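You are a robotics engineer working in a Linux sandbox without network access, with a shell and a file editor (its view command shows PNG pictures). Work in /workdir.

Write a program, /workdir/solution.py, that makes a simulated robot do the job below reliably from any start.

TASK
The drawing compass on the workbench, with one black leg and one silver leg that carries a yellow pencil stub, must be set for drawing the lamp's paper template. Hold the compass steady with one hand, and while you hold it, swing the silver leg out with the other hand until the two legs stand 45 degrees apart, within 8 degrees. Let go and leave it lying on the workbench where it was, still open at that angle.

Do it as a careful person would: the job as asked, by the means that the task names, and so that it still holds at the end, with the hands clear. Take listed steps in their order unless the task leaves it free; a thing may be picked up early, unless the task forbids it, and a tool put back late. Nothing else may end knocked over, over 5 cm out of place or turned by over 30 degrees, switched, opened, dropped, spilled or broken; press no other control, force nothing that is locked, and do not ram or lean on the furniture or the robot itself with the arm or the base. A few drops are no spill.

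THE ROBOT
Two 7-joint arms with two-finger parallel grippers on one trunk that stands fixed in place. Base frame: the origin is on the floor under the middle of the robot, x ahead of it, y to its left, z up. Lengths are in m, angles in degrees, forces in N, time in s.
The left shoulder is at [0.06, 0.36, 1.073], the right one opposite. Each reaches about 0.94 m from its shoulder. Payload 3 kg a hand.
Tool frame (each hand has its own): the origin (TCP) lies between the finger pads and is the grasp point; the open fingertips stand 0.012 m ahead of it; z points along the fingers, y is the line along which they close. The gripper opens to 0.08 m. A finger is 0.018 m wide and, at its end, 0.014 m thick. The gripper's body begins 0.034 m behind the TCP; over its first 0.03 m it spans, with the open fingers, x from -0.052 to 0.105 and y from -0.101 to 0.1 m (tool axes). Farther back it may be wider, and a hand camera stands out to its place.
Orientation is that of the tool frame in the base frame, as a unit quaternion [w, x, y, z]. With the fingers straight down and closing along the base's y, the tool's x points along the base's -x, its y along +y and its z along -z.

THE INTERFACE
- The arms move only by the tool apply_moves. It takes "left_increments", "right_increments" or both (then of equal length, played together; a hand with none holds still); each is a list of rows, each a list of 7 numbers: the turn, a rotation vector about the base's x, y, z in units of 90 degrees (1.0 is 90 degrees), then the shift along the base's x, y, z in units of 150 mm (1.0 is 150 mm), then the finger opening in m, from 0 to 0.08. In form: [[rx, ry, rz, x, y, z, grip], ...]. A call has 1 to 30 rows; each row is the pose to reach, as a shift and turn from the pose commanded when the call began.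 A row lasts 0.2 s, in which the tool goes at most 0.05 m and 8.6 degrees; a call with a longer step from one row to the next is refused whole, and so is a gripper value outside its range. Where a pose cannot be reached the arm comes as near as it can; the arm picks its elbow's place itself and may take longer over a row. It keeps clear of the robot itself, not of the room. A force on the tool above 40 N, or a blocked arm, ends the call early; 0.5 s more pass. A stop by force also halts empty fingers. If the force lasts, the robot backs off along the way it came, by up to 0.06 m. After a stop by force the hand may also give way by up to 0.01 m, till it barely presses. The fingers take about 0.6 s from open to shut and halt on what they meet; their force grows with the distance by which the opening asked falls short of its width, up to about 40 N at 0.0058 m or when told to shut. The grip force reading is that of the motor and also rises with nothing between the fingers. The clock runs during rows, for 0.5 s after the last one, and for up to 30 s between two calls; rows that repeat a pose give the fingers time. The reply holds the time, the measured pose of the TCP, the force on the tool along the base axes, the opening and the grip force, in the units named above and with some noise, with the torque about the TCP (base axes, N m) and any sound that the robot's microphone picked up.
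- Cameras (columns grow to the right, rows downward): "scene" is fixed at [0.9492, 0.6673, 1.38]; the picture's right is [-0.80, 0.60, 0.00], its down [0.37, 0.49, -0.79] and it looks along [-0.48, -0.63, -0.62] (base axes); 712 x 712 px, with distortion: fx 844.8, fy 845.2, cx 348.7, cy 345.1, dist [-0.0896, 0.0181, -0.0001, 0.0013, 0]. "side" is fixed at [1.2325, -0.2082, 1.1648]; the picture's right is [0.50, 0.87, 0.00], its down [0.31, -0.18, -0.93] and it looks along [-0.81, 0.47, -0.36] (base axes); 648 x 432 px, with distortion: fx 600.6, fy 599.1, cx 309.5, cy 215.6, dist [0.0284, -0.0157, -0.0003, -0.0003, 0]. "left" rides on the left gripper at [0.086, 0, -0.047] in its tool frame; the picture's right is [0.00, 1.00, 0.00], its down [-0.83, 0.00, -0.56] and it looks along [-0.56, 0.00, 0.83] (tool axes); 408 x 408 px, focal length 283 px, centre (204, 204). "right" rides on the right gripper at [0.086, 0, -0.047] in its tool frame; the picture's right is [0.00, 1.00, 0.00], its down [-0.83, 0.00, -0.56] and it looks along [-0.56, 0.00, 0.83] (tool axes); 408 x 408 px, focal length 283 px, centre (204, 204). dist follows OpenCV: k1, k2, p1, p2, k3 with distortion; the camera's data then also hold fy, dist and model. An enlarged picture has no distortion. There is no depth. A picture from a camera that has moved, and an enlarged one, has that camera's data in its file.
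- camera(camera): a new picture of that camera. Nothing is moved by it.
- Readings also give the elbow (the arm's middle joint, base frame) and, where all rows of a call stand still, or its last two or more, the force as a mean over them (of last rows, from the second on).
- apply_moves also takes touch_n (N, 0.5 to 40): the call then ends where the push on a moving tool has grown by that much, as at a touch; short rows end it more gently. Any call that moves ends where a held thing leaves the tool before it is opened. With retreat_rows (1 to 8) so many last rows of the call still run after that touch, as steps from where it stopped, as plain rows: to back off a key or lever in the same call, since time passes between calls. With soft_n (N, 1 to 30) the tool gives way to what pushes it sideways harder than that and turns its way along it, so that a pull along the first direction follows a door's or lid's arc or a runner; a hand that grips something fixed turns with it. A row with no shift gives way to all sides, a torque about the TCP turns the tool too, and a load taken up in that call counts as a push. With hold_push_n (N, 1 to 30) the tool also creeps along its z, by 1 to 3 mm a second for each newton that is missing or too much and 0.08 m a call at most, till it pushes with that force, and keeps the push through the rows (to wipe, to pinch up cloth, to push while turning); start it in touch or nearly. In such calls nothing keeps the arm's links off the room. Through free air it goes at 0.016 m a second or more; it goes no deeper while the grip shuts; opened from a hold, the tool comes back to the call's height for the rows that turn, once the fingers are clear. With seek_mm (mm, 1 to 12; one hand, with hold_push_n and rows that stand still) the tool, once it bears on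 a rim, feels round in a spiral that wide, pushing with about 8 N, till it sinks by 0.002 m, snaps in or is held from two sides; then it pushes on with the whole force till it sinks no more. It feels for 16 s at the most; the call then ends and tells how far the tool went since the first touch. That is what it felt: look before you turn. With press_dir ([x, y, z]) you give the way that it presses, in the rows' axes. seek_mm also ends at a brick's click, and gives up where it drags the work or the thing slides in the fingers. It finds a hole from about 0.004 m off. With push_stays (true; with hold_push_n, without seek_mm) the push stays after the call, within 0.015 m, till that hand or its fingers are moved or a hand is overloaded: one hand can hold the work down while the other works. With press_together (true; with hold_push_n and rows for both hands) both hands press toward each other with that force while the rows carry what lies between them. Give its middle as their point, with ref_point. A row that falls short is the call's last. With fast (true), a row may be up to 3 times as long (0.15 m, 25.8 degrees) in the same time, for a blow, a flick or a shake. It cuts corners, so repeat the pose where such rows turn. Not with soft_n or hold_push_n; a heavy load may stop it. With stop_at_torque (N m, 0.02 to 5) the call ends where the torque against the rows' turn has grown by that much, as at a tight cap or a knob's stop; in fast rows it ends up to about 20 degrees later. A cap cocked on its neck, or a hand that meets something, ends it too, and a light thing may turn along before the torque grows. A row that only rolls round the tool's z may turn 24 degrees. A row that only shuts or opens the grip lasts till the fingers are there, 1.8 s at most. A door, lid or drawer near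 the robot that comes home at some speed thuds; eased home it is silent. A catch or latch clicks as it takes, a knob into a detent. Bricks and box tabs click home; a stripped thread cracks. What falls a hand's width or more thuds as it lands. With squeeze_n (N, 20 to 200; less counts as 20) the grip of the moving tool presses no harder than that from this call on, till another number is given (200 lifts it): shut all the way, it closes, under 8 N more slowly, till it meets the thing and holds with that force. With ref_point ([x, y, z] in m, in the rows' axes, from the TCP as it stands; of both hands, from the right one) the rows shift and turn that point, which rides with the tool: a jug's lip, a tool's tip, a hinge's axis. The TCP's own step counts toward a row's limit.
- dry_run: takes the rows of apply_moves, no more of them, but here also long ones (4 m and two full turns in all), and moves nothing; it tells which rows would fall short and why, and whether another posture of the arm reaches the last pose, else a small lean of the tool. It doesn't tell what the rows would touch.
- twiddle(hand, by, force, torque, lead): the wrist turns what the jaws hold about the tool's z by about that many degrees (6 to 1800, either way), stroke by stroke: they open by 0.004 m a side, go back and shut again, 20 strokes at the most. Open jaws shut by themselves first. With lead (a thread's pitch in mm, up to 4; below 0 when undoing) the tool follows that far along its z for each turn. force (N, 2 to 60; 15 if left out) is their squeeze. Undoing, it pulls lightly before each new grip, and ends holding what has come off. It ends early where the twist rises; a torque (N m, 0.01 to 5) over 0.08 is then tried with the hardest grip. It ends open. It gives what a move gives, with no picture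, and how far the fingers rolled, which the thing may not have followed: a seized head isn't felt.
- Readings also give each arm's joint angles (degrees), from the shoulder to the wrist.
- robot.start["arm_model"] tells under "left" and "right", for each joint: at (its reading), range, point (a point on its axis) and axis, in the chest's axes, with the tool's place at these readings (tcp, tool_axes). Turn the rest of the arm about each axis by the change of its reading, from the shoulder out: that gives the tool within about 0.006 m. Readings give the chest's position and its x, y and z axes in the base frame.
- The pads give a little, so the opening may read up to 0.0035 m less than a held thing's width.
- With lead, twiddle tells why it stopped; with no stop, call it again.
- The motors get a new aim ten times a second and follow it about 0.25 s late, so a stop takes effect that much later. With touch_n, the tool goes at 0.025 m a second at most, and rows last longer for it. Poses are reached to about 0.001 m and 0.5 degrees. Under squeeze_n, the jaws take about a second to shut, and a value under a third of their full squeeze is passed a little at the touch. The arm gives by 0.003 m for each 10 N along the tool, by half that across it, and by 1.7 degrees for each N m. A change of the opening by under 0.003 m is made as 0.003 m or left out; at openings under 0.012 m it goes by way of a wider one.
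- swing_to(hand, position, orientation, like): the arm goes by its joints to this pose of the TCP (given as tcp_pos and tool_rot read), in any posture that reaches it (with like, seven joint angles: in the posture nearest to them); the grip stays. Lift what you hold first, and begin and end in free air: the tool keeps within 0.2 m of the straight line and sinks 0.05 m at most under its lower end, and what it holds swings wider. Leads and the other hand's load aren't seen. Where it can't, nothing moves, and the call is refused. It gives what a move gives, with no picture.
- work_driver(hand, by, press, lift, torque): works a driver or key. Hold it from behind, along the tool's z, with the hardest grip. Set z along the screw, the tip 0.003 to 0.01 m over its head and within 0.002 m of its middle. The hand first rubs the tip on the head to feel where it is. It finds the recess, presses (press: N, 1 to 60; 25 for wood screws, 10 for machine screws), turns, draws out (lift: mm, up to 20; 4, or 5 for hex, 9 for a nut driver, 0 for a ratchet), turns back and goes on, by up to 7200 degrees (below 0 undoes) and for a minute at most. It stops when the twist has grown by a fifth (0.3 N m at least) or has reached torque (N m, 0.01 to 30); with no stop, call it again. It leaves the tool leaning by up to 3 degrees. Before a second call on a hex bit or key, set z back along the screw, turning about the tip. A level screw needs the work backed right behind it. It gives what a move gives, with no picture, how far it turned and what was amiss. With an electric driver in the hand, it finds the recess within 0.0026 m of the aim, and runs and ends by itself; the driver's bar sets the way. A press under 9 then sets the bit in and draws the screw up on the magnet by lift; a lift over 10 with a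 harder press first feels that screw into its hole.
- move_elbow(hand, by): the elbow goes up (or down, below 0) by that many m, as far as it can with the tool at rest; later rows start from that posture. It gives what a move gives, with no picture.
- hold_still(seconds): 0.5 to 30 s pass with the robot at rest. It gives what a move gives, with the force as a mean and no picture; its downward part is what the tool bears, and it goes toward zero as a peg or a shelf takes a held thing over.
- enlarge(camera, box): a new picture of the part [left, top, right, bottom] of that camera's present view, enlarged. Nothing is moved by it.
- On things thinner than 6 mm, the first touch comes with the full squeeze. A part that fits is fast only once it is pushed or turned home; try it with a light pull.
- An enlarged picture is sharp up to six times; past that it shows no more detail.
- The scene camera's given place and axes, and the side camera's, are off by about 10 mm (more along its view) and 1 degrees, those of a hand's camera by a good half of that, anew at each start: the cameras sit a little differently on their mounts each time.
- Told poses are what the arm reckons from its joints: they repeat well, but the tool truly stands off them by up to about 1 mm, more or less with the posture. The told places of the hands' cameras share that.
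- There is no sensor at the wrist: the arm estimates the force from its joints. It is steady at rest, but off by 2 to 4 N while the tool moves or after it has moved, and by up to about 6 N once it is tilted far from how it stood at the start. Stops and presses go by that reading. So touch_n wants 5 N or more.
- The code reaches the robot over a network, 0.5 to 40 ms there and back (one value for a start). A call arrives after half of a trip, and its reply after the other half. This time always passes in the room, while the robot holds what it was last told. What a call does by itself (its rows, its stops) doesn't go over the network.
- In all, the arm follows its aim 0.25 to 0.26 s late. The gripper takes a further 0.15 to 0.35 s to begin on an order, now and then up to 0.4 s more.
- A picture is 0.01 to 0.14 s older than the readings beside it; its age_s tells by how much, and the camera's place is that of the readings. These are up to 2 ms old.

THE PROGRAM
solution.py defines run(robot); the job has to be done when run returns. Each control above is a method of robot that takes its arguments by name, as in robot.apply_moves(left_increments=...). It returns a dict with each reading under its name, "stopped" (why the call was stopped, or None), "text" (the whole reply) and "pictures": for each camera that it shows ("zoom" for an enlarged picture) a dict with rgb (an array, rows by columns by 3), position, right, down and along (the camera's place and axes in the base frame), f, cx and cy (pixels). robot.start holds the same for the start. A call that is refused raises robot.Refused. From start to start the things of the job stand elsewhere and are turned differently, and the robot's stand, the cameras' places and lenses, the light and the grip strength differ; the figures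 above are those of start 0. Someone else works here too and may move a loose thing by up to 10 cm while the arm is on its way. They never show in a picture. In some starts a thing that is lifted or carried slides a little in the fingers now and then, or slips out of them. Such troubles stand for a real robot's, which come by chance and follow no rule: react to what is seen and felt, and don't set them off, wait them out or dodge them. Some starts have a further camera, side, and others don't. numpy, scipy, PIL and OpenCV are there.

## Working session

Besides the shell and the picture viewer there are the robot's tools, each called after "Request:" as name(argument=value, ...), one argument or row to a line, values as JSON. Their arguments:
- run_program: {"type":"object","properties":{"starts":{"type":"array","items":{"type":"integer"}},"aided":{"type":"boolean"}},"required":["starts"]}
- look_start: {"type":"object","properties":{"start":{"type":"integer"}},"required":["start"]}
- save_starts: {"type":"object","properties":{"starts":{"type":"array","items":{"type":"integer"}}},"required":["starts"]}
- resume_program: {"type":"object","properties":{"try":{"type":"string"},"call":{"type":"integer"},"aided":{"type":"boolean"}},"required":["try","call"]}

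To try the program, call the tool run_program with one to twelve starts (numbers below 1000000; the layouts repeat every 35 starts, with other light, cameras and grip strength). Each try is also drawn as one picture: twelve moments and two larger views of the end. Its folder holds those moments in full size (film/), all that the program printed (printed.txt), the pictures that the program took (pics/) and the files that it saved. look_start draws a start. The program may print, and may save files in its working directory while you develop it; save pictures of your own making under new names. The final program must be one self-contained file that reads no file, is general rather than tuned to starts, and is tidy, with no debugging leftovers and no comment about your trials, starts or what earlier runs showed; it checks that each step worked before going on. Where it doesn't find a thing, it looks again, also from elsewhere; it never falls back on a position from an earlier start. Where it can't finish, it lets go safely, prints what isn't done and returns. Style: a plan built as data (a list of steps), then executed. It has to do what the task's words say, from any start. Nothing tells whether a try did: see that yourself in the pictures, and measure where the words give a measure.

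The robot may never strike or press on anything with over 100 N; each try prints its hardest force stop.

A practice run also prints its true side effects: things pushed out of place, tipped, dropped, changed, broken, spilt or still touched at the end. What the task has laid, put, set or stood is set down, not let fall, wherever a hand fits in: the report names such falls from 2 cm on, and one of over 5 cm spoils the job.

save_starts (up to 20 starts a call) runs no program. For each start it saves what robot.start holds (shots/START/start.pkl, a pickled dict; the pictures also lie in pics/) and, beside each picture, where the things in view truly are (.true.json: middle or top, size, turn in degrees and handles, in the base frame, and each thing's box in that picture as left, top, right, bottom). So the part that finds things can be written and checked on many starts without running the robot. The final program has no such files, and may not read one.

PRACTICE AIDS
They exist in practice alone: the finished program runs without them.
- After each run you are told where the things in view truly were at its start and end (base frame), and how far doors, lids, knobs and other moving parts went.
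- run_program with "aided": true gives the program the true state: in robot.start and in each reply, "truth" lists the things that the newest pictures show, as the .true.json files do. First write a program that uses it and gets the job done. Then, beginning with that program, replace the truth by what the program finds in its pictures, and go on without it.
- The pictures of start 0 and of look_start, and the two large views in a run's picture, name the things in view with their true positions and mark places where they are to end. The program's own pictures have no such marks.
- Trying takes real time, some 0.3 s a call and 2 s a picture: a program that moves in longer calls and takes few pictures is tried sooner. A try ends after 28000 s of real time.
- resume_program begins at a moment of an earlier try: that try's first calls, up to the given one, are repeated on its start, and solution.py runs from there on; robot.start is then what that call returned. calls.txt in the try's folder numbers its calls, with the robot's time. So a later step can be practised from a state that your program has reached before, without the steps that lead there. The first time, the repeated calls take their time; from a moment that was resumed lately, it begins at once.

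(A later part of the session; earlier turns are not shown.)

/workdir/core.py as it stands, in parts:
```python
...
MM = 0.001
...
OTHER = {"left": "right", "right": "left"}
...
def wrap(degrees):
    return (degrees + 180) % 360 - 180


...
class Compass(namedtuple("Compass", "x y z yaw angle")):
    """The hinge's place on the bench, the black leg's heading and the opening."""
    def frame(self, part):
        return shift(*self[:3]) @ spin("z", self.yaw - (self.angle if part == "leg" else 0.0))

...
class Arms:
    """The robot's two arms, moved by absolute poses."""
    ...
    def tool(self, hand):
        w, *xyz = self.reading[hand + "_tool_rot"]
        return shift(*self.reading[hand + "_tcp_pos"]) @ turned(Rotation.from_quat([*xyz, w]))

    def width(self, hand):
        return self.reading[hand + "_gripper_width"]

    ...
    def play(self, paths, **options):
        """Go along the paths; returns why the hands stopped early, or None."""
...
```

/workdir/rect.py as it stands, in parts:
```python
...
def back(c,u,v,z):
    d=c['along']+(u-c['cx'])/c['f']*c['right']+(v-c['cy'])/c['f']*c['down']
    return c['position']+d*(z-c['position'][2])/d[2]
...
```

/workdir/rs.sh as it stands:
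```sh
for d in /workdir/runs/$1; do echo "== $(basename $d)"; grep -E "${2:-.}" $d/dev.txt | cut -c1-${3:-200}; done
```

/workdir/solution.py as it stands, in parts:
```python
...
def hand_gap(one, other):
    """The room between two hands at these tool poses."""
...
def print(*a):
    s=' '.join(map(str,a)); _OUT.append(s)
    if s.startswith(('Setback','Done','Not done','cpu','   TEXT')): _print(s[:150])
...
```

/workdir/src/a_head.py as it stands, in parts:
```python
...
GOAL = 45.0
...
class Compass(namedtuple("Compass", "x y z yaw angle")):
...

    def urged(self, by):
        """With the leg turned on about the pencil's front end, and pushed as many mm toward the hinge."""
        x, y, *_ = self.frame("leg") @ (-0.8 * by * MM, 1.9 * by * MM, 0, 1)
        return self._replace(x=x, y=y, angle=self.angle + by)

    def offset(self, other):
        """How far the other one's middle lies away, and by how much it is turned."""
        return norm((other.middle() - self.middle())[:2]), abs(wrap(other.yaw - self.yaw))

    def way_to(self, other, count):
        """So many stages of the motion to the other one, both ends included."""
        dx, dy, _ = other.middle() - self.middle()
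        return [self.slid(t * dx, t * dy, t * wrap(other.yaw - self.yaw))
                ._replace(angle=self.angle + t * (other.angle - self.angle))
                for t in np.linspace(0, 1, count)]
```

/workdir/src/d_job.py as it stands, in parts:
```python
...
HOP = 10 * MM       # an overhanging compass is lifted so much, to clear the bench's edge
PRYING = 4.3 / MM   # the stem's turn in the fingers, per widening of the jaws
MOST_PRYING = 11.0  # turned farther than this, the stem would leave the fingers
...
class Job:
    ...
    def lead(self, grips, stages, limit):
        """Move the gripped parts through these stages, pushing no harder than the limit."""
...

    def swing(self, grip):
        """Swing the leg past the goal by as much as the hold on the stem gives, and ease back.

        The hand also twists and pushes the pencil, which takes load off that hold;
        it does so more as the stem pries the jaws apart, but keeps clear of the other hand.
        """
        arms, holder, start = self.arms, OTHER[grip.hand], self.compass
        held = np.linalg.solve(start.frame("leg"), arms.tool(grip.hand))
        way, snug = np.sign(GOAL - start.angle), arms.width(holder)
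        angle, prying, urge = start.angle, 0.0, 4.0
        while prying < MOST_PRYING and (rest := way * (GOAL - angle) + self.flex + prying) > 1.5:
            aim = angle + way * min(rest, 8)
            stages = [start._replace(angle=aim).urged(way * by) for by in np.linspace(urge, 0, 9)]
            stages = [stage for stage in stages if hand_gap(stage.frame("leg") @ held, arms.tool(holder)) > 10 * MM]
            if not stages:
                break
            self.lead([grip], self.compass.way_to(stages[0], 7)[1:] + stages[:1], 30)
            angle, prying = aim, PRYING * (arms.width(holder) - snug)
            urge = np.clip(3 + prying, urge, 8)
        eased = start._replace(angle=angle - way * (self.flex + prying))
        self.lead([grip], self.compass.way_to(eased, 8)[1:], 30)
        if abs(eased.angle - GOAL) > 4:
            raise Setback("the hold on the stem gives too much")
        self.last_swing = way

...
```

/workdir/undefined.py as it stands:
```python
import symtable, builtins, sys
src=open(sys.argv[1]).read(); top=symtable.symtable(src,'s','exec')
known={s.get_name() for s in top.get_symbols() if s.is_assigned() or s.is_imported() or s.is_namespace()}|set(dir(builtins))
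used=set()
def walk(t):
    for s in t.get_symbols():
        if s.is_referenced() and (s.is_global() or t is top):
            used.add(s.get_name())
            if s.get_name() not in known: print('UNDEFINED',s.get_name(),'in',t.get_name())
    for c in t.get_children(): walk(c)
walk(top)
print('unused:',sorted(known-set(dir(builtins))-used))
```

Request:
run_program(
  starts=[604,461,620,622,614,83],
  aided=true,
)

```text
start 604: the program ran to its end; ended at 143 s after 70 calls; force stops 0; side effects: none; picture: runs/037_start604/film.png
truly, at the start (base frame, m): drawing compass middle [0.872, 0.078, 0.786], turned -39.0 degrees; compass leg middle [0.869, 0.049, 0.786], turned to 12.0 degrees (shut 0.0, open 75.0)
truly, at the end (base frame, m): drawing compass middle [0.877, 0.072, 0.786], turned -39.0 degrees; compass leg middle [0.834, 0.034, 0.786], turned to 45.4 degrees (shut 0.0, open 75.0)
truly, parts that move: compass leg turns from 0 (shut) to 75 (open) degrees: 12 at the start, 11.8 to 45.4 on the way, 45.4 at the end
Done: the compass lies in its place, open at 46 degrees.
cpu 29

start 461: the program ran to its end; ended at 145 s after 74 calls; force stops 0; side effects: none; picture: runs/037_start461/film.png
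truly, at the start (base frame, m): drawing compass middle [0.784, 0.172, 0.786], turned 157.0 degrees; compass leg middle [0.78, 0.2, 0.786], turned to 12.0 degrees (shut 0.0, open 75.0); teaspoon middle [0.93, -0.115, 0.787], turned -8.0 degrees; paper sheet middle [0.955, -0.35, 0.78], its own corners [[0.847, -0.203, 0.78], [0.853, -0.5, 0.78], [1.063, -0.497, 0.78], [1.057, -0.2, 0.78]], 100% lying open
truly, at the end (base frame, m): drawing compass middle [0.785, 0.175, 0.786], turned 166.0 degrees; compass leg middle [0.813, 0.23, 0.786], turned to 49.2 degrees (shut 0.0, open 75.0)
truly, parts that move: compass leg turns from 0 (shut) to 75 (open) degrees: 12 at the start, 12 to 49.2 on the way, 49.2 at the end
Done: the compass lies in its place, open at 49 degrees.
cpu 30

start 620: the program ran to its end; ended at 227 s after 113 calls; force stops 0; side effects: none; picture: runs/037_start620/film.png
truly, at the start (base frame, m): drawing compass middle [0.819, -0.004, 0.786], turned 145.0 degrees; compass leg middle [0.82, 0.025, 0.786], turned to 12.0 degrees (shut 0.0, open 75.0)
truly, at the end (base frame, m): drawing compass middle [0.814, 0.0, 0.786], turned 155.0 degrees; compass leg middle [0.847, 0.048, 0.786], turned to 45.9 degrees (shut 0.0, open 75.0)
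truly, parts that move: compass leg turns from 0 (shut) to 75 (open) degrees: 12 at the start, 12 to 45.9 on the way, 45.9 at the end
Setback: the hold on the stem gives too much.
Done: the compass lies in its place, open at 46 degrees.
cpu 38

start 622: the program ran to its end; ended at 138 s after 70 calls; force stops 0; side effects: none; picture: runs/037_start622/film.png
truly, at the start (base frame, m): drawing compass middle [0.708, -0.095, 0.786], turned -169.0 degrees; compass leg middle [0.689, -0.074, 0.786], turned to 12.0 degrees (shut 0.0, open 75.0); pipe lamp body middle [0.958, 0.31, 0.836], turned -114.0 degrees; small powder cup middle [0.973, 0.178, 0.796], turned -90.0 degrees
truly, at the end (base frame, m): drawing compass middle [0.706, -0.094, 0.786], turned -165.0 degrees; compass leg middle [0.703, -0.034, 0.786], turned to 48.5 degrees (shut 0.0, open 75.0)
truly, parts that move: compass leg turns from 0 (shut) to 75 (open) degrees: 12 at the start, 12 to 48.5 on the way, 48.5 at the end; kitchen scale tare button slides from 0 (shut) to 2 (open) mm: -0 at the start, -0 to -0 on the way, -0 at the end
Done: the compass lies in its place, open at 49 degrees.
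cpu 30

start 614: the program ran to its end; ended at 128 s after 68 calls; force stops 0; side effects: none; picture: runs/037_start614/film.png
truly, at the start (base frame, m): drawing compass middle [0.755, 0.136, 0.786], turned -49.0 degrees; compass leg middle [0.746, 0.109, 0.786], turned to 12.0 degrees (shut 0.0, open 75.0); teaspoon middle [0.93, -0.115, 0.787], turned -8.0 degrees
truly, at the end (base frame, m): drawing compass middle [0.764, 0.132, 0.786], turned -48.0 degrees; compass leg middle [0.711, 0.102, 0.786], turned to 48.3 degrees (shut 0.0, open 75.0)
truly, parts that move: compass leg turns from 0 (shut) to 75 (open) degrees: 12 at the start, 12 to 48.3 on the way, 48.3 at the end
Done: the compass lies in its place, open at 50 degrees.
cpu 30

start 83: the program ran to its end; ended at 132 s after 68 calls; force stops 0; side effects: none; picture: runs/037_start83/film.png
truly, at the start (base frame, m): drawing compass middle [0.772, -0.044, 0.786], turned -132.0 degrees; compass leg middle [0.744, -0.039, 0.786], turned to 12.0 degrees (shut 0.0, open 75.0)
truly, at the end (base frame, m): drawing compass middle [0.767, -0.046, 0.786], turned -133.0 degrees; compass leg middle [0.731, -0.003, 0.786], turned to 43.5 degrees (shut 0.0, open 75.0)
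truly, parts that move: compass leg turns from 0 (shut) to 75 (open) degrees: 12 at the start, 12 to 43.5 on the way, 43.5 at the end
Done: the compass lies in its place, open at 44 degrees.
cpu 29
```

```bash
cd /workdir && sh rs.sh '037_*' 'take|grope|seat|lead|Setback|leave' 190
```

```text
== 037_start461
plan [('take', 'l:leg:out19'), ('slide', '(0.645 0.133 137 12)', 'l:leg:out19'), ('take', 'r:body:out14'), ('seat', 'r:body:out14'), ('swing', 'l:leg:out19'), ('secure', 'r:body:out14', 'l:l
  take l:leg:out19 pad=None F=1.0,1.0 t=56.2 w=0.0059,0.0241 g=29.4,0.1 Mz=-0.02,0.1 true=(0.783 0.171 158 12) err=[1.0, -1.7, 0.6, -1.1, -0.7]
  take r:body:out14 pad=[-1.0, 0.9] F=3.0,2.0 t=82.5 w=0.0059,0.0056 g=29.1,28.8 Mz=-0.06,-0.13 true=(0.644 0.131 137 12) err=[0.4, 0.8, 0.6, 1.5, -0.0]
    grope True [-1.5  1.2 -0.8] [2.5, -1.2, 0.2] stopped in row 6 (right hand): the force on the tool changed by as much as was asked; the commanded pose now lies on the row's line, as far a
  seat r:body:out14 pad=[-1.7, 0.6] F=2.0,2.0 t=87.5 w=0.0059,0.0056 g=29.7,29.2 Mz=0.04,-0.13 true=(0.642 0.133 137 12) err=[-2.5, 0.9, 0.6, 1.5, -0.0]
    lead 24.0 pad=[-1.4, 3.0] F=7.0,7.0 t=89.7 w=0.0066,0.0073 g=29.0,29.0 Mz=0.6,-0.59 true=(0.651 0.136 130 12) err=[-0.9, 11.1, 0.6, 8.5, 11.9]
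    lead 36.0 pad=[-1.9, 3.2] F=11.0,11.0 t=91.8 w=0.0077,0.0077 g=29.2,28.8 Mz=0.62,-0.42 true=(0.653 0.136 128 19) err=[1.3, 19.1, 0.6, 10.5, 16.9]
    lead 44.0 pad=[-1.1, 3.0] F=12.0,11.0 t=94.0 w=0.0073,0.0077 g=28.8,28.6 Mz=0.64,-0.44 true=(0.653 0.135 128 28) err=[4.4, 18.5, 0.6, 10.5, 16.2]
    lead 52.0 pad=[-2.1, 3.0] F=11.0,10.0 t=96.1 w=0.0073,0.0077 g=28.5,29.0 Mz=0.76,-0.45 true=(0.652 0.136 128 36) err=[5.3, 18.1, 0.6, 10.5, 15.6]
    lead 60.0 pad=[-1.3, 3.5] F=11.0,12.0 t=98.2 w=0.007,0.0077 g=29.2,28.9 Mz=0.57,-0.48 true=(0.652 0.135 129 46) err=[7.8, 17.3, 0.6, 9.5, 14.4]
    lead 63.0 pad=[-1.8, 2.7] F=11.0,13.0 t=100.4 w=0.007,0.0073 g=29.0,29.0 Mz=0.67,-0.43 true=(0.651 0.135 129 49) err=[8.0, 16.2, 0.6, 9.5, 13.9]
    lead 46.7 pad=[-0.9, 0.7] F=3.0,1.0 t=102.5 w=0.0059,0.0056 g=29.2,29.6 Mz=-0.22,-0.06 true=(0.642 0.132 138 49) err=[-2.5, 1.0, 0.6, 0.5, -2.5]
  leave right pad=None F=1.0,1.0 t=114.1 w=0.0059,0.0234 g=28.4,0.0 Mz=0.05,0.11 true=(0.644 0.132 139 49) err=[-0.2, 3.0, 0.6, -0.5, -2.5]
  leave left pad=None F=0.0,1.0 t=130.7 w=0.0238,0.0234 g=0.1,0.1 Mz=0.08,0.14 true=(0.785 0.175 166 49) err=[-0.9, 3.3, 0.6, -1.1, -2.5]
== 037_start604
plan [('take', 'l:body:out14'), ('slide', '(0.817 0.074 272 13)', 'l:body:out14'), ('take', 'r:leg:out19'), ('seat', 'l:body:out14'), ('swing', 'r:leg:out19'), ('secure', 'l:body:out14', 'r:
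  take l:body:out14 pad=[-1.4, 0.4] F=1.0,0.0 t=59.1 w=0.0056,0.0244 g=27.9,0.1 Mz=0.03,0.12 true=(0.874 0.075 -39 12) err=[-1.6, 0.7, 0.7, 0.0, -0.2]
  take r:leg:out19 pad=[-1.8, -0.1] F=2.0,1.0 t=81.9 w=0.0056,0.006 g=27.9,28.2 Mz=0.0,-0.07 true=(0.817 0.073 -88 12) err=[1.3, -2.8, 0.7, 1.0, -0.2]
    grope True [ 0.7 -3.7 -0.4] [-2.5, 0.8, -0.1] stopped in row 6 (left hand): the force on the tool changed by as much as was asked; the commanded pose now lies on the row's line, as far a
  seat l:body:out14 pad=[-1.6, 0.6] F=3.0,1.0 t=87.2 w=0.0056,0.006 g=28.2,28.6 Mz=-0.05,-0.13 true=(0.817 0.070 -88 12) err=[-1.7, -2.7, 0.7, 1.0, -0.2]
    lead 23.6 pad=[-1.0, 2.2] F=6.0,7.0 t=89.4 w=0.0066,0.0068 g=28.0,27.8 Mz=-0.56,0.5 true=(0.809 0.073 -94 12) err=[0.0, 7.5, 0.7, 7.0, 11.7]
    lead 34.9 pad=[-1.6, 3.6] F=9.0,10.0 t=91.6 w=0.0076,0.008 g=28.3,28.4 Mz=-0.64,0.66 true=(0.807 0.075 -97 15) err=[2.1, 14.7, 0.7, 10.0, 19.5]
    lead 43.6 pad=[-1.8, 3.1] F=10.0,12.0 t=93.8 w=0.0078,0.0082 g=28.0,28.5 Mz=-0.7,0.48 true=(0.807 0.075 -98 24) err=[4.1, 15.2, 0.7, 11.0, 19.8]
    lead 51.6 pad=[-1.8, 3.5] F=11.0,13.0 t=95.9 w=0.0078,0.008 g=27.7,28.4 Mz=-0.68,0.56 true=(0.808 0.075 -97 32) err=[6.7, 14.9, 0.7, 10.0, 19.2]
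    lead 59.6 pad=[-2.1, 3.8] F=10.0,12.0 t=98.1 w=0.0078,0.0076 g=28.2,28.1 Mz=-0.64,0.59 true=(0.808 0.074 -97 41) err=[7.9, 14.2, 0.7, 10.0, 18.5]
    lead 63.5 pad=[-1.6, 3.0] F=10.0,13.0 t=100.3 w=0.0078,0.0076 g=28.4,27.6 Mz=-0.63,0.55 true=(0.809 0.074 -97 45) err=[9.1, 12.8, 0.7, 10.0, 18.1]
    lead 45.0 pad=[-0.7, -0.1] F=4.0,3.0 t=102.5 w=0.0056,0.0058 g=27.6,28.5 Mz=-0.08,-0.13 true=(0.816 0.068 -88 45) err=[-3.6, -1.6, 0.7, 1.0, -0.4]
  leave right pad=[-0.8, 0.2] F=1.0,1.0 t=112.8 w=0.0056,0.0238 g=28.0,0.1 Mz=-0.02,0.04 true=(0.817 0.070 -88 45) err=[-1.7, -2.7, 0.7, 1.0, -0.4]
  leave left pad=None F=1.0,0.0 t=127.6 w=0.0236,0.0238 g=0.1,0.1 Mz=0.1,-0.05 true=(0.877 0.072 -39 45) err=[-1.8, 1.1, 0.7, 1.0, -0.4]
== 037_start614
plan [('take', 'l:body:out14'), ('slide', '(0.758 0.137 292 13)', 'l:body:out14'), ('take', 'r:leg:out19'), ('seat', 'l:body:out14'), ('swing', 'r:leg:out19'), ('secure', 'l:body:out14', 'r:
  take l:body:out14 pad=[-1.5, -0.3] F=2.0,2.0 t=56.8 w=0.0053,0.024 g=33.4,0.0 Mz=0.03,0.22 true=(0.757 0.138 -48 12) err=[-1.2, -0.7, 0.3, -0.3, 0.6]
  take r:leg:out19 pad=[-1.6, -0.1] F=2.0,3.0 t=76.0 w=0.0053,0.006 g=33.8,34.6 Mz=0.05,-0.08 true=(0.758 0.136 -68 13) err=[-1.0, -1.3, 0.3, -0.0, -0.1]
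    grope True [ 2.8 -5.3 -0.1] [0.6, 1.9, -0.6] stopped in row 7 (left hand): the force on the tool changed by as much as was asked; the commanded pose now lies on the row's line, as far al
  seat l:body:out14 pad=[-1.5, 0.3] F=3.0,4.0 t=81.6 w=0.0053,0.006 g=34.8,33.9 Mz=-0.03,0.1 true=(0.760 0.131 -68 13) err=[-6.3, -1.3, 0.3, -0.0, -0.1]
    lead 24.5 pad=[-1.0, -0.1] F=8.0,8.0 t=83.7 w=0.0055,0.0062 g=33.8,34.4 Mz=-0.25,0.47 true=(0.760 0.134 -69 21) err=[-4.4, 4.9, 0.3, 1.0, 3.8]
    lead 32.5 pad=[-1.6, 0.3] F=8.0,8.0 t=85.8 w=0.0055,0.0062 g=34.3,34.3 Mz=-0.31,0.42 true=(0.760 0.133 -69 29) err=[-4.1, 5.2, 0.3, 1.0, 3.3]
    lead 40.5 pad=[-1.5, 1.0] F=7.0,7.0 t=88.0 w=0.0055,0.0062 g=34.3,33.9 Mz=-0.35,0.49 true=(0.759 0.132 -70 38) err=[-3.7, 6.3, 0.3, 2.0, 3.0]
    lead 48.5 pad=[-1.4, -0.0] F=7.0,7.0 t=90.1 w=0.0055,0.006 g=33.9,34.0 Mz=-0.32,0.44 true=(0.760 0.132 -70 46) err=[-2.9, 5.0, 0.3, 2.0, 2.8]
    lead 50.9 pad=[-1.1, 0.7] F=7.0,6.0 t=92.3 w=0.0055,0.006 g=34.3,33.9 Mz=-0.42,0.43 true=(0.759 0.132 -70 48) err=[-2.3, 5.8, 0.3, 2.0, 2.6]
    lead 45.0 pad=[-1.5, -0.2] F=2.0,3.0 t=94.4 w=0.0053,0.006 g=34.2,33.5 Mz=0.17,-0.45 true=(0.761 0.131 -67 48) err=[-7.3, -0.8, 0.3, -1.0, -3.3]
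  leave right pad=[-1.4, 0.2] F=3.0,1.0 t=103.8 w=0.0053,0.024 g=34.1,0.0 Mz=0.02,-0.09 true=(0.760 0.130 -68 48) err=[-7.3, -0.9, 0.3, -0.0, -3.3]
  leave left pad=None F=2.0,1.0 t=113.9 w=0.0242,0.024 g=0.2,0.0 Mz=0.04,0.13 true=(0.763 0.132 -48 48) err=[-7.5, -1.1, 0.3, -0.1, -3.3]
== 037_start620
plan [('take', 'l:leg:out19'), ('slide', '(0.717 -0.020 136 13)', 'l:leg:out19'), ('take', 'r:body:out14'), ('seat', 'r:body:out14'), ('swing', 'l:leg:out19'), ('secure', 'r:body:out14', 'l:
  take l:leg:out19 pad=None F=1.0,0.0 t=60.4 w=0.0059,0.08 g=28.9,0.1 Mz=-0.02,-0.02 true=(0.820 -0.003 146 12) err=[-0.2, -0.4, 0.4, 0.1, -0.6]
  take r:body:out14 pad=[-0.7, -0.2] F=2.0,2.0 t=84.0 w=0.0059,0.0054 g=29.5,29.4 Mz=0.11,-0.06 true=(0.717 -0.020 137 12) err=[0.4, 0.1, 0.4, 0.9, -0.3]
    grope True [-3.3  0.9  0.3] [1.3, -1.8, 1.2] stopped in row 6 (right hand): the force on the tool changed by as much as was asked; the commanded pose now lies on the row's line, as far a
  seat r:body:out14 pad=[-1.3, 0.6] F=2.0,3.0 t=89.2 w=0.0059,0.0056 g=29.0,28.9 Mz=0.19,-0.09 true=(0.715 -0.018 137 12) err=[-2.4, 0.2, 0.4, 0.9, -0.3]
    lead 23.7 pad=[-1.2, 2.4] F=6.0,7.0 t=91.4 w=0.0065,0.0074 g=28.7,29.0 Mz=0.63,-0.61 true=(0.724 -0.014 129 12) err=[-1.5, 9.7, 0.4, 8.9, 11.6]
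    lead 35.7 pad=[-1.4, 3.7] F=11.0,11.0 t=93.5 w=0.0074,0.008 g=29.2,28.9 Mz=0.67,-0.62 true=(0.727 -0.015 127 19) err=[1.3, 18.4, 0.4, 10.9, 16.9]
    lead 43.7 pad=[-1.7, 3.2] F=10.0,11.0 t=95.7 w=0.0072,0.0082 g=29.6,28.9 Mz=0.82,-0.58 true=(0.726 -0.015 127 27) err=[3.0, 17.7, 0.4, 10.9, 16.5]
    lead 23.5 pad=[-0.2, -0.4] F=2.0,2.0 t=97.9 w=0.0058,0.0055 g=28.4,28.7 Mz=-0.05,0.31 true=(0.713 -0.020 139 27) err=[-2.5, -1.1, 0.4, -1.1, -3.7]
Setback: the hold on the stem gives too much.
retreat [('leave', 'right'), ('leave', 'left')]
  leave right pad=None F=0.0,2.0 t=109.5 w=0.0058,0.0235 g=29.4,0.1 Mz=0.05,-0.01 true=(0.714 -0.020 140 27) err=[-0.2, 0.6, 0.4, -3.6, -3.7]
  leave left pad=None F=2.0,1.0 t=118.4 w=0.0238,0.0235 g=0.1,0.0 Mz=0.2,-0.04 true=(0.714 -0.020 140 27) err=[-0.2, 0.6, 0.4, -3.6, -3.7]
plan [('take', 'l:leg:out19'), ('take', 'r:body:out14'), ('seat', 'r:body:out14'), ('swing', 'l:leg:out19'), ('secure', 'r:body:out14', 'l:leg:out19'), ('leave', 'right'), ('slide', '(0.817 
  take l:leg:out19 pad=None F=1.0,0.0 t=150.2 w=0.0059,0.0794 g=28.8,0.1 Mz=0.11,-0.1 true=(0.715 -0.020 141 27) err=[-1.2, -0.0, 0.3, -0.0, -0.4]
  take r:body:out14 pad=[-0.6, 0.2] F=2.0,3.0 t=169.4 w=0.0059,0.0053 g=29.3,28.2 Mz=0.2,-0.11 true=(0.715 -0.020 141 27) err=[0.0, 0.3, 0.3, 1.1, 0.3]
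    grope True [-2.2  1.1  0.1] [1.7, -1.2, 1.3] stopped in row 5 (right hand): the force on the tool changed by as much as was asked; the commanded pose now lies on the row's line, as far a
  seat r:body:out14 pad=[-0.8, 0.4] F=3.0,4.0 t=174.4 w=0.0059,0.0055 g=28.8,28.9 Mz=0.09,-0.26 true=(0.713 -0.018 141 27) err=[-2.8, 0.6, 0.3, 1.1, 0.3]
    lead 39.5 pad=[-1.2, 2.7] F=7.0,8.0 t=176.6 w=0.0065,0.0072 g=28.7,29.1 Mz=0.65,-0.56 true=(0.720 -0.014 134 28) err=[0.6, 9.9, 0.3, 8.1, 11.3]
    lead 51.5 pad=[-1.3, 2.3] F=11.0,12.0 t=178.7 w=0.0073,0.0072 g=29.1,29.4 Mz=0.85,-0.6 true=(0.720 -0.016 134 37) err=[5.0, 16.4, 0.3, 8.1, 14.1]
    lead 59.5 pad=[-1.3, 2.5] F=11.0,11.0 t=180.9 w=0.0072,0.0071 g=29.1,29.0 Mz=0.66,-0.57 true=(0.720 -0.016 134 46) err=[7.2, 15.7, 0.3, 8.1, 13.6]
    lead 43.7 pad=[-1.1, -0.1] F=2.0,3.0 t=183.0 w=0.0058,0.0053 g=29.1,29.1 Mz=-0.21,-0.05 true=(0.711 -0.019 143 46) err=[-3.6, 0.1, 0.3, -0.9, -2.2]
  leave right pad=None F=2.0,1.0 t=195.0 w=0.0058,0.0242 g=28.7,0.1 Mz=0.06,0.04 true=(0.712 -0.019 143 46) err=[-2.8, 0.7, 0.3, -0.9, -2.2]
  leave left pad=None F=2.0,1.0 t=209.2 w=0.0238,0.0242 g=0.1,0.1 Mz=0.07,-0.1 true=(0.814 -0.000 155 46) err=[-2.4, -0.4, 0.3, -0.8, -2.2]
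== 037_start622
plan [('take', 'l:leg:out19'), ('slide', '(0.706 -0.093 151 12)', 'l:leg:out19'), ('take', 'r:body:out14'), ('seat', 'r:body:out14'), ('swing', 'l:leg:out19'), ('secure', 'r:body:out14', 'l:
  take l:leg:out19 pad=None F=1.0,2.0 t=57.5 w=0.006,0.0801 g=29.7,0.1 Mz=0.01,-0.04 true=(0.709 -0.096 -168 12) err=[0.1, -0.8, 0.0, -0.5, -0.2]
  take r:body:out14 pad=[-1.2, -0.2] F=2.0,1.0 t=79.8 w=0.0057,0.0054 g=30.3,30.6 Mz=-0.08,-0.01 true=(0.707 -0.093 151 12) err=[-0.6, -0.2, 0.0, 0.7, -0.5]
    grope True [-3.2  0.7  0.3] [0.1, 0.1, -1.2] stopped in row 6 (right hand): the force on the tool changed by as much as was asked; the commanded pose now lies on the row's line, as far a
  seat r:body:out14 pad=[-0.7, 0.1] F=4.0,1.0 t=85.0 w=0.0057,0.0054 g=29.7,30.2 Mz=0.02,-0.08 true=(0.705 -0.092 151 12) err=[-2.8, -0.3, 0.0, 0.7, -0.5]
    lead 23.5 pad=[-1.6, 1.9] F=8.0,7.0 t=87.1 w=0.0063,0.0069 g=30.2,30.1 Mz=0.54,-0.68 true=(0.711 -0.087 144 12) err=[-1.9, 9.2, 0.0, 7.7, 11.1]
    lead 35.5 pad=[-1.3, 2.4] F=14.0,11.0 t=89.3 w=0.0069,0.0069 g=29.5,29.5 Mz=0.59,-0.68 true=(0.712 -0.090 144 22) err=[1.4, 15.7, 0.0, 7.7, 13.6]
    lead 43.5 pad=[-1.5, 2.0] F=11.0,10.0 t=91.5 w=0.0069,0.0069 g=30.5,29.9 Mz=0.67,-0.61 true=(0.711 -0.090 144 31) err=[2.8, 15.1, 0.0, 7.7, 12.6]
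    lead 51.5 pad=[-1.1, 2.3] F=12.0,10.0 t=93.6 w=0.0066,0.0069 g=30.0,29.8 Mz=0.52,-0.6 true=(0.711 -0.090 144 40) err=[5.1, 14.7, 0.0, 7.7, 12.0]
    lead 59.5 pad=[-1.9, 2.3] F=12.0,9.0 t=95.8 w=0.0066,0.0069 g=30.1,29.3 Mz=0.37,-0.57 true=(0.710 -0.089 145 48) err=[6.2, 14.2, 0.0, 6.7, 11.1]
    lead 44.1 pad=[-1.3, -0.8] F=3.0,2.0 t=97.9 w=0.006,0.0057 g=30.3,29.9 Mz=-0.34,0.23 true=(0.702 -0.093 153 48) err=[-5.1, -0.2, 0.0, -1.3, -4.4]
  leave right pad=None F=4.0,1.0 t=110.1 w=0.0057,0.0237 g=30.0,0.1 Mz=-0.04,-0.14 true=(0.705 -0.093 155 48) err=[-1.9, 2.5, 0.0, -3.3, -4.4]
  leave left pad=None F=1.0,2.0 t=122.8 w=0.0237,0.0237 g=0.1,0.1 Mz=-0.07,-0.24 true=(0.705 -0.094 -165 48) err=[-1.4, 2.4, 0.0, -3.8, -4.4]
== 037_start83
plan [('take', 'r:leg:out19'), ('slide', '(0.770 -0.045 258 12)', 'r:leg:out19'), ('take', 'l:body:out14'), ('seat', 'l:body:out14'), ('swing', 'r:leg:out19'), ('secure', 'l:body:out14', 'r:
  take r:leg:out19 pad=None F=1.0,2.0 t=57.2 w=0.0244,0.0058 g=0.1,29.0 Mz=-0.11,0.35 true=(0.772 -0.043 -131 12) err=[3.4, 0.4, 1.0, -0.7, -0.6]
  take l:body:out14 pad=[-0.4, -0.5] F=3.0,3.0 t=76.9 w=0.0055,0.0058 g=29.4,28.6 Mz=0.08,0.2 true=(0.770 -0.042 -101 12) err=[0.9, -0.4, 1.0, -0.9, -0.1]
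    grope True [ 0.  -3.5  0.1] [0.8, 1.8, -0.3] stopped in row 6 (left hand): the force on the tool changed by as much as was asked; the commanded pose now lies on the row's line, as far al
  seat l:body:out14 pad=[-0.9, -0.2] F=3.0,4.0 t=82.2 w=0.0055,0.0058 g=29.0,29.4 Mz=0.02,0.22 true=(0.769 -0.046 -101 12) err=[-3.2, -0.2, 1.0, -0.9, -0.1]
    lead 23.9 pad=[-0.5, 0.5] F=8.0,8.0 t=84.3 w=0.0058,0.0067 g=29.2,29.1 Mz=-0.42,0.71 true=(0.766 -0.042 -105 14) err=[-1.2, 8.6, 1.0, 3.1, 9.5]
    lead 32.1 pad=[-0.4, 0.8] F=9.0,9.0 t=86.4 w=0.0058,0.0067 g=28.7,29.0 Mz=-0.45,0.7 true=(0.766 -0.042 -105 23) err=[-0.0, 9.2, 1.0, 3.1, 9.5]
    lead 40.1 pad=[-0.3, 0.8] F=8.0,8.0 t=88.6 w=0.0058,0.0067 g=29.0,28.7 Mz=-0.37,0.7 true=(0.766 -0.042 -105 31) err=[1.2, 9.1, 1.0, 3.1, 8.9]
    lead 48.1 pad=[-0.2, 1.1] F=8.0,9.0 t=90.7 w=0.0058,0.0064 g=28.7,29.3 Mz=-0.48,0.74 true=(0.766 -0.042 -105 40) err=[2.4, 8.8, 1.0, 3.1, 8.2]
    lead 51.6 pad=[0.2, 1.2] F=7.0,9.0 t=92.8 w=0.0058,0.0064 g=29.3,28.4 Mz=-0.38,0.73 true=(0.766 -0.042 -105 43) err=[2.9, 8.6, 1.0, 3.1, 8.2]
    lead 45.0 pad=[0.0, -0.1] F=3.0,2.0 t=95.0 w=0.0055,0.0058 g=29.0,28.6 Mz=-0.05,0.19 true=(0.766 -0.045 -103 44) err=[-3.5, 0.7, 1.0, 1.1, 1.5]
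  leave left pad=None F=2.0,2.0 t=104.8 w=0.0235,0.0058 g=0.2,29.1 Mz=-0.08,0.17 true=(0.766 -0.046 -103 44) err=[-4.4, 0.5, 1.0, 1.1, 1.5]
  leave right pad=None F=2.0,2.0 t=116.6 w=0.0235,0.0238 g=0.0,0.2 Mz=-0.05,0.04 true=(0.767 -0.046 -133 44) err=[-3.0, 0.9, 1.0, 1.0, 1.5]
```

```bash
cd /workdir && sed -n 28,48p runs/037_start604/calls.txt | cut -c1-160; cat x_hold.py | head -60
```

```text
28 70.7 s apply_moves
29 70.7 s camera
30 73.7 s apply_moves
31 76.7 s apply_moves
32 77.6 s apply_moves
33 79.1 s apply_moves
34 80.0 s apply_moves
35 81.9 s apply_moves
36 83.5 s apply_moves
37 85.3 s apply_moves
38 87.2 s apply_moves
39 87.3 s dry_run
40 89.4 s apply_moves
41 89.5 s dry_run
42 91.6 s apply_moves
43 91.6 s dry_run
44 93.8 s apply_moves
45 93.8 s dry_run
46 95.9 s apply_moves
47 96.0 s dry_run
48 98.1 s apply_moves

def pin(part,lean,root,out=True,yaw=0,h=0.0):
    if part=='body': r=spin('z',180+yaw)@shift(x=root*MM)
    else: r=shift(*on_pencil(root)[:2]*MM)@spin('z',PENCIL_SLANT)
    tip=shift(9*MM*np.cos(np.radians(lean)),0,np.sin(np.radians(lean))*9*MM+h*MM)
    return r@tip@spin('y',lean)@spin('z',180*out)@DOWN@shift(z=-12*MM)

_T={}
def T(arms):
    for t in arms.reading.get('truth',[]) or []: _T[t['name']]=t
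    l=_T['compass leg']; return Compass(l['pivot'][0],l['pivot'][1],0.7803,_T['drawing compass']['yaw'],l['now'])
class NB:
    def crowding(s,P): return np.zeros(P.shape[:-2])
def grab(arms,hand,tool,sq):
    arms.opening[hand]=OPENING
    if arms.tool(hand)[2,3]>0.95: arms.travel(hand,tool@HOVER,NB())
    else: arms.go(hand,tool@HOVER)
    arms.go(hand,shift(z=LIFT)@tool)
    j=Job.__new__(Job); j.arms=arms; h=j.feel_bench(hand,tool)
    arms.go(hand,shift(z=SKIM+h)@tool,0.005); arms.jaws(hand,0.0,squeeze_n=sq)
def drop(arms,hand):
    arms.jaws(hand,OPENING); t=arms.tool(hand); arms.follow(hand,glide(hand,t,shift(z=LIFT)@t,0.01)+glide(hand,shift(z=LIFT)@t,t@HOVER,0.02))
def trial(arms,H,name,hold,move,hq=200,push=0,lead=0):
    M=OTHER[H]; c=T(arms); print('==',name,hold,move,hq,push,lead,'start',round(c.yaw),c.angle)
    grab(arms,H,c.frame('body')@pin('body',*hold),hq); c=T(arms)
    grab(arms,M,c.frame('leg')@pin('leg',*move),200); c=T(arms)
    held=np.linalg.solve(c.frame('leg'),arms.tool(M)); r0=arms.reading
    P=lambda a,k: c._replace(angle=a).frame('leg')@shift(-push*MM*k)@shift(*held[:3,3])@spin('z',-lead*k)@shift(*-held[:3,3])@held
    def show(a):
        r=arms.reading; t=T(arms); d=lambda n:np.subtract(r[n],r0[n])
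        print('  cmd %4.1f ang %4.1f flex %3d wH %.1f wM %.1f g %.0f FH %s MzH %.2f MzM %.2f %s'%(a,t.angle,wrap(c.yaw-t.yaw),arms.width(H)*1e3,arms.width(M)*1e3,r[H+'_grasp_force'],np.round(d(H+'_force')@c.frame('body')[:3,:3]),d(H+'_moment')[2],d(M+'_moment')[2],(r['stopped'] or '')[:60]))
        return t
    def to(a,b,k0,k1):
        n=int(abs(b-a)/1.3)+4
        return arms.play(M,[P(x,k) for x,k in zip(np.linspace(a,b,n),np.r_[np.linspace(k0,k1,4),[k1]*(n-4)])][1:]+[P(b,k1)]*2)
    a=c.angle; show(a); k=0
    for b in c.angle+np.array([8,12,16]):
        to(a,b,k,1); k=1; a=b; t=show(a)
        if arms.reading['stopped'] or b-t.angle>14 or t.angle>c.angle+4: break
    if not arms.reading['stopped']:
        to(a,t.angle,1,0); a=t.angle
        arms.jaws(H,0.0,squeeze_n=200); push=0; lead=4
        if t.angle>14:
            to(a,6,0,-1); show(6); to(6,12,-1,0)
    drop(arms,M); drop(arms,H)
def run(robot):
    arms=Arms(robot); T(arms)
    arms.go('right',STANDBY['right'])
    for name,*a in EXPERIMENTS:
        try: trial(arms,'left',name,*a[:-1],**a[-1])
        except Exception as e:
            print('EXC',repr(e)[:200])
            for h in ('right','left'):
                if arms.opening[h]==0: drop(arms,h)
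```

```bash
cd /workdir && cat > x_push.py <<'EOF'

_T={}
def T(arms):
    for t in arms.reading.get('truth',[]) or []: _T[t['name']]=t
    l=_T['compass leg']; return Compass(l['pivot'][0],l['pivot'][1],0.7803,_T['drawing compass']['yaw'],l['now'])
def run(robot):
    arms=Arms.__new__(Arms); arms.robot,arms.reading=robot,robot.start; arms.opening={'left':0.0,'right':0.0}
    H=HOLDER; M=OTHER[H]
    arms.play({M:[arms.tool(M)]})
    for sq,push,twist in SETS:
        for h in (H,M): arms.play({h:[arms.tool(h)]*3},squeeze_n=sq)
        c=T(arms); t0=arms.tool(M); held=np.linalg.solve(c.frame('leg'),t0); r0=arms.reading
        print('== squeeze',sq,'push',push,'twist',twist,'start',c.yaw,c.angle,'w',arms.width(H),arms.width(M))
        def P(a,k):
            s=c._replace(angle=a); x,y,*_=s.frame('leg')@(-push*k*MM,1.9*twist*k*MM,0,1)
            return s._replace(x=x,y=y,angle=a+twist*k).frame('leg')@held
        def to(a,b,k0,k1):
            return arms.play({M:[P(x,k) for x,k in zip(np.linspace(a,b,7),np.linspace(k0,k1,7))][1:]+[P(b,k1)]*2})
        def show(a):
            r=arms.reading; t=T(arms); d=lambda n:np.subtract(r[n],r0[n])
            pen=np.linalg.solve(t.frame('leg'),arms.tool(M))[:3,3]-held[:3,3]
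            print('  cmd %4.1f ang %4.1f flex %3d z %.1f wH %.1f wM %.1f g %.0f FH %s MzH %.2f MzM %.2f slip %s %s'%(a,t.angle,wrap(c.yaw-t.yaw),_T['compass leg']['pivot'][2]*1e3,arms.width(H)*1e3,arms.width(M)*1e3,r[H+'_grasp_force'],np.round(d(H+'_force')@c.frame('body')[:3,:3]),d(H+'_moment')[2],d(M+'_moment')[2],np.round(pen*1e3,1),(r['stopped'] or '')[:60]))
            return t
        a=c.angle; k=0
        for b in c.angle+np.array([0,4,8,12,16,20]):
            to(a,b,k,1); k=1; a=b; t=show(a)
            if arms.reading['stopped'] or arms.width(H)>0.0095 or t.angle>c.angle+1.5: break
        if arms.reading['stopped']: break
        to(a,t.angle,1,0); show(t.angle)
EOF
(cat core.py x_push.py; echo "HOLDER='left'; SETS=[(23,6.4,8),(23,12,8),(23,18,8),(23,12,4),(23,12,12)]") > solution.py
```

```text
(no output)
```

Request:
resume_program(
  try="037_start604",
  call=38,
  aided=true,
)

```text
start 604: the program ran to its end; ended at 116 s after 17 calls; force stops 1, the hardest at 40 N; side effects: compass is still touched; compass leg is still touched; picture: runs/038_start604/film.png
truly, at the start (base frame, m): drawing compass middle [0.872, 0.078, 0.786], turned -39.0 degrees; compass leg middle [0.869, 0.049, 0.786], turned to 12.0 degrees (shut 0.0, open 75.0)
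truly, at the end (base frame, m): drawing compass middle [0.823, 0.087, 0.787], turned -88.0 degrees; compass leg middle [0.788, 0.077, 0.786], turned to 22.3 degrees (shut 0.0, open 75.0); small powder cup middle [1.023, 0.228, 0.796], turned -90.0 degrees; teaspoon middle [0.98, -0.065, 0.787], turned -8.0 degrees; pipe lamp body middle [1.008, 0.36, 0.836], turned -114.0 degrees; eraser middle [1.14, -0.06, 0.786], turned -20.0 degrees; instant glue bottle middle [1.2, 0.25, 0.823], turned -90.0 degrees; paper sheet middle [1.005, -0.3, 0.78], its own corners [[0.897, -0.154, 0.78], [0.903, -0.45, 0.78], [1.112, -0.447, 0.78], [1.107, -0.15, 0.78]], 100% lying open
truly, parts that move: compass leg turns from 0 (shut) to 75 (open) degrees: 12 at the start, 11.8 to 22.3 on the way, 22.3 at the end
== squeeze 23 push 6.4 twist 8 start -88.0 11.8 w 0.0056 0.006
  cmd 11.8 ang 11.8 flex   1 z 787.0 wH 5.6 wM 7.0 g 28 FH [-6.  5.  0.] MzH -0.10 MzM 0.73 slip [-0.2 -0.3 -0.3] 
  cmd 15.8 ang 11.9 flex   2 z 787.0 wH 5.6 wM 8.4 g 28 FH [-10.   4.  -0.] MzH -0.47 MzM 0.67 slip [-0.2 -3.1 -0.1] 
  cmd 19.8 ang 12.2 flex   5 z 787.0 wH 6.4 wM 8.4 g 28 FH [-13.   5.  -0.] MzH -0.49 MzM 0.71 slip [-0.7 -2.3  0.2] 
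  cmd 23.8 ang 16.8 flex   5 z 787.0 wH 6.4 wM 7.6 g 29 FH [-13.   7.  -0.] MzH -0.54 MzM 0.61 slip [-1.2 -2.5  0.9] 
  cmd 16.8 ang 16.9 flex   0 z 787.0 wH 5.6 wM 5.8 g 28 FH [-5.  3. -1.] MzH 0.16 MzM 0.13 slip [-2.2 -1.8  1. ] 
== squeeze 23 push 12 twist 8 start -88.0 16.9 w 0.0056 0.0058
  cmd 16.9 ang 16.9 flex   0 z 787.0 wH 5.6 wM 6.8 g 28 FH [-9.  6. -0.] MzH -0.12 MzM 0.51 slip [-0.2  0.3  0.4] 
  cmd 20.9 ang 17.0 flex   2 z 787.0 wH 5.6 wM 7.6 g 28 FH [-15.   8.  -0.] MzH -0.52 MzM 0.61 slip [-0.2  0.9  0.6] 
  cmd 24.9 ang 22.1 flex   2 z 788.0 wH 5.6 wM 7.0 g 28 FH [-16.  10.   0.] MzH -0.64 MzM 0.48 slip [-0.2 -0.1  0.6] 
  cmd 22.1 ang 22.2 flex   1 z 787.0 wH 5.4 wM 5.8 g 28 FH [-9.  3.  1.] MzH -0.37 MzM -0.09 slip [-0.8 -0.4  0.8] 
== squeeze 23 push 18 twist 8 start -89.0 22.3 w 0.0054 0.0058
  cmd 22.3 ang 22.3 flex  -1 z 788.0 wH 5.4 wM 6.0 g 28 FH [15. -2. -0.] MzH -0.05 MzM 0.25 slip [-1.  -0.3  1.8] stopped in row 8 (right hand): the force on the tool passed
```

```bash
cd /workdir && python3 - <<'EOF'
p='src/a_head.py'; s=open(p).read()
old=s[s.index("    def urged(self, by):"):s.index("    def offset(self, other):")]
new='''    def twisted(self, by):
        """With the leg turned on about the pencil's front end."""
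        x, y, *_ = self.frame("leg") @ (0, 0.109 * np.radians(by), 0, 1)
        return self._replace(x=x, y=y, angle=self.angle + by)

    def pushed(self, by):
        """Shifted along the silver leg, hinge first."""
        x, y, *_ = self.frame("leg") @ (-by, 0, 0, 1)
        return self._replace(x=x, y=y)

'''
s=s.replace(old,new); open(p,'w').write(s)
p='src/d_job.py'; s=open(p).read()
old=s[s.index("    def swing(self, grip):"):s.index("        eased = start._replace")]
new='''    def swing(self, grip):
        """Swing the leg past the goal by as much as the hold on the stem gives, and ease back.

        The hand also pushes and twists the pencil, which takes load off that hold;
        it does so more as the stem pries the jaws apart, but keeps clear of the other hand.
        """
        arms, holder, start = self.arms, OTHER[grip.hand], self.compass
        held = np.linalg.solve(start.frame("leg"), arms.tool(grip.hand))
        way, stand, snug = np.sign(GOAL - start.angle), arms.tool(holder), arms.width(holder)
        angle, prying, twist, push = start.angle, 0.0, 4.0, PUSH if way > 0 else -PUSH / 2
        self.lead([grip], start.way_to(start.pushed(push), 5)[1:], 30)
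        while prying < MOST_PRYING and (rest := way * (GOAL - angle) + self.flex + prying) > 1.5:
            aim = angle + way * min(rest, 8)
            stages = [start._replace(angle=aim).twisted(way * by) for by in np.linspace(twist, 0, 9)]
            stages = [stage.pushed(push * (1 + 0.5 * prying / MOST_PRYING)) for stage in stages
                      if hand_gap(stage.frame("leg") @ held, stand) > 10 * MM]
            if not stages:
                break
            self.lead([grip], self.compass.way_to(stages[0], 7)[1:] + stages[:1], 30)
            angle, prying = aim, PRYING * (arms.width(holder) - snug)
            twist = np.clip(3 + prying, twist, 8)
'''
s=s.replace(old,new)
s=s.replace('''PRYING = 4.3 / MM ''','''PUSH = 10 * MM      # the arms give so much for the push that wedges the hub between the holding fingers
PRYING = 4.3 / MM ''')
open(p,'w').write(s)
EOF
grep -n "urged" src/*.py; sh mk.sh && python3 undefined.py solution.py
```

```text
unused: ['_', 'pinch']
```

Request:
run_program(
  starts=[604,461,620,622,614,83],
  aided=true,
)

```text
start 604: the program ran to its end; ended at 144 s after 70 calls; force stops 0; side effects: none; picture: runs/039_start604/film.png
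truly, at the start (base frame, m): drawing compass middle [0.872, 0.078, 0.786], turned -39.0 degrees; compass leg middle [0.869, 0.049, 0.786], turned to 12.0 degrees (shut 0.0, open 75.0)
truly, at the end (base frame, m): drawing compass middle [0.881, 0.073, 0.786], turned -40.0 degrees; compass leg middle [0.836, 0.036, 0.786], turned to 46.4 degrees (shut 0.0, open 75.0)
truly, parts that move: compass leg turns from 0 (shut) to 75 (open) degrees: 12 at the start, 11.9 to 46.4 on the way, 46.4 at the end
Done: the compass lies in its place, open at 47 degrees.
cpu 31

start 461: the program ran to its end; ended at 183 s after 95 calls; force stops 0; side effects: none; picture: runs/039_start461/film.png
truly, at the start (base frame, m): drawing compass middle [0.784, 0.172, 0.786], turned 157.0 degrees; compass leg middle [0.78, 0.2, 0.786], turned to 12.0 degrees (shut 0.0, open 75.0); teaspoon middle [0.93, -0.115, 0.787], turned -8.0 degrees; paper sheet middle [0.955, -0.35, 0.78], its own corners [[0.847, -0.203, 0.78], [0.853, -0.5, 0.78], [1.063, -0.497, 0.78], [1.057, -0.2, 0.78]], 100% lying open
truly, at the end (base frame, m): drawing compass middle [0.776, 0.169, 0.786], turned 165.0 degrees; compass leg middle [0.803, 0.223, 0.786], turned to 48.5 degrees (shut 0.0, open 75.0)
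truly, parts that move: compass leg turns from 0 (shut) to 75 (open) degrees: 12 at the start, 12 to 48.5 on the way, 48.5 at the end
Setback: the left hand fell short.
Done: the compass lies in its place, open at 49 degrees.
cpu 38

start 620: the program ran to its end; ended at 188 s after 93 calls; force stops 0; side effects: none; picture: runs/039_start620/film.png
truly, at the start (base frame, m): drawing compass middle [0.819, -0.004, 0.786], turned 145.0 degrees; compass leg middle [0.82, 0.025, 0.786], turned to 12.0 degrees (shut 0.0, open 75.0)
truly, at the end (base frame, m): drawing compass middle [0.817, 0.0, 0.786], turned 155.0 degrees; compass leg middle [0.854, 0.048, 0.786], turned to 48.8 degrees (shut 0.0, open 75.0)
truly, parts that move: compass leg turns from 0 (shut) to 75 (open) degrees: 12 at the start, 12 to 48.8 on the way, 48.8 at the end
Setback: the left hand fell short.
Done: the compass lies in its place, open at 49 degrees.
cpu 37

start 622: the program ran to its end; ended at 140 s after 72 calls; force stops 0; side effects: none; picture: runs/039_start622/film.png
truly, at the start (base frame, m): drawing compass middle [0.708, -0.095, 0.786], turned -169.0 degrees; compass leg middle [0.689, -0.074, 0.786], turned to 12.0 degrees (shut 0.0, open 75.0); pipe lamp body middle [0.958, 0.31, 0.836], turned -114.0 degrees; small powder cup middle [0.973, 0.178, 0.796], turned -90.0 degrees
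truly, at the end (base frame, m): drawing compass middle [0.706, -0.092, 0.786], turned -167.0 degrees; compass leg middle [0.704, -0.032, 0.786], turned to 47.5 degrees (shut 0.0, open 75.0)
truly, parts that move: compass leg turns from 0 (shut) to 75 (open) degrees: 12 at the start, 12 to 47.5 on the way, 47.5 at the end; kitchen scale tare button slides from 0 (shut) to 2 (open) mm: -0 at the start, -0 to -0 on the way, -0 at the end
Done: the compass lies in its place, open at 48 degrees.
cpu 29

start 614: the program ran to its end; ended at 128 s after 68 calls; force stops 0; side effects: none; picture: runs/039_start614/film.png
truly, at the start (base frame, m): drawing compass middle [0.755, 0.136, 0.786], turned -49.0 degrees; compass leg middle [0.746, 0.109, 0.786], turned to 12.0 degrees (shut 0.0, open 75.0); teaspoon middle [0.93, -0.115, 0.787], turned -8.0 degrees
truly, at the end (base frame, m): drawing compass middle [0.764, 0.134, 0.786], turned -48.0 degrees; compass leg middle [0.715, 0.104, 0.786], turned to 46.2 degrees (shut 0.0, open 75.0)
truly, parts that move: compass leg turns from 0 (shut) to 75 (open) degrees: 12 at the start, 12 to 46.2 on the way, 46.2 at the end
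Done: the compass lies in its place, open at 47 degrees.
cpu 31

start 83: the program ran to its end; ended at 134 s after 70 calls; force stops 0; side effects: none; picture: runs/039_start83/film.png
truly, at the start (base frame, m): drawing compass middle [0.772, -0.044, 0.786], turned -132.0 degrees; compass leg middle [0.744, -0.039, 0.786], turned to 12.0 degrees (shut 0.0, open 75.0)
truly, at the end (base frame, m): drawing compass middle [0.767, -0.045, 0.786], turned -132.0 degrees; compass leg middle [0.731, -0.001, 0.786], turned to 44.5 degrees (shut 0.0, open 75.0)
truly, parts that move: compass leg turns from 0 (shut) to 75 (open) degrees: 12 at the start, 12 to 44.5 on the way, 44.5 at the end
Done: the compass lies in its place, open at 45 degrees.
cpu 30
```

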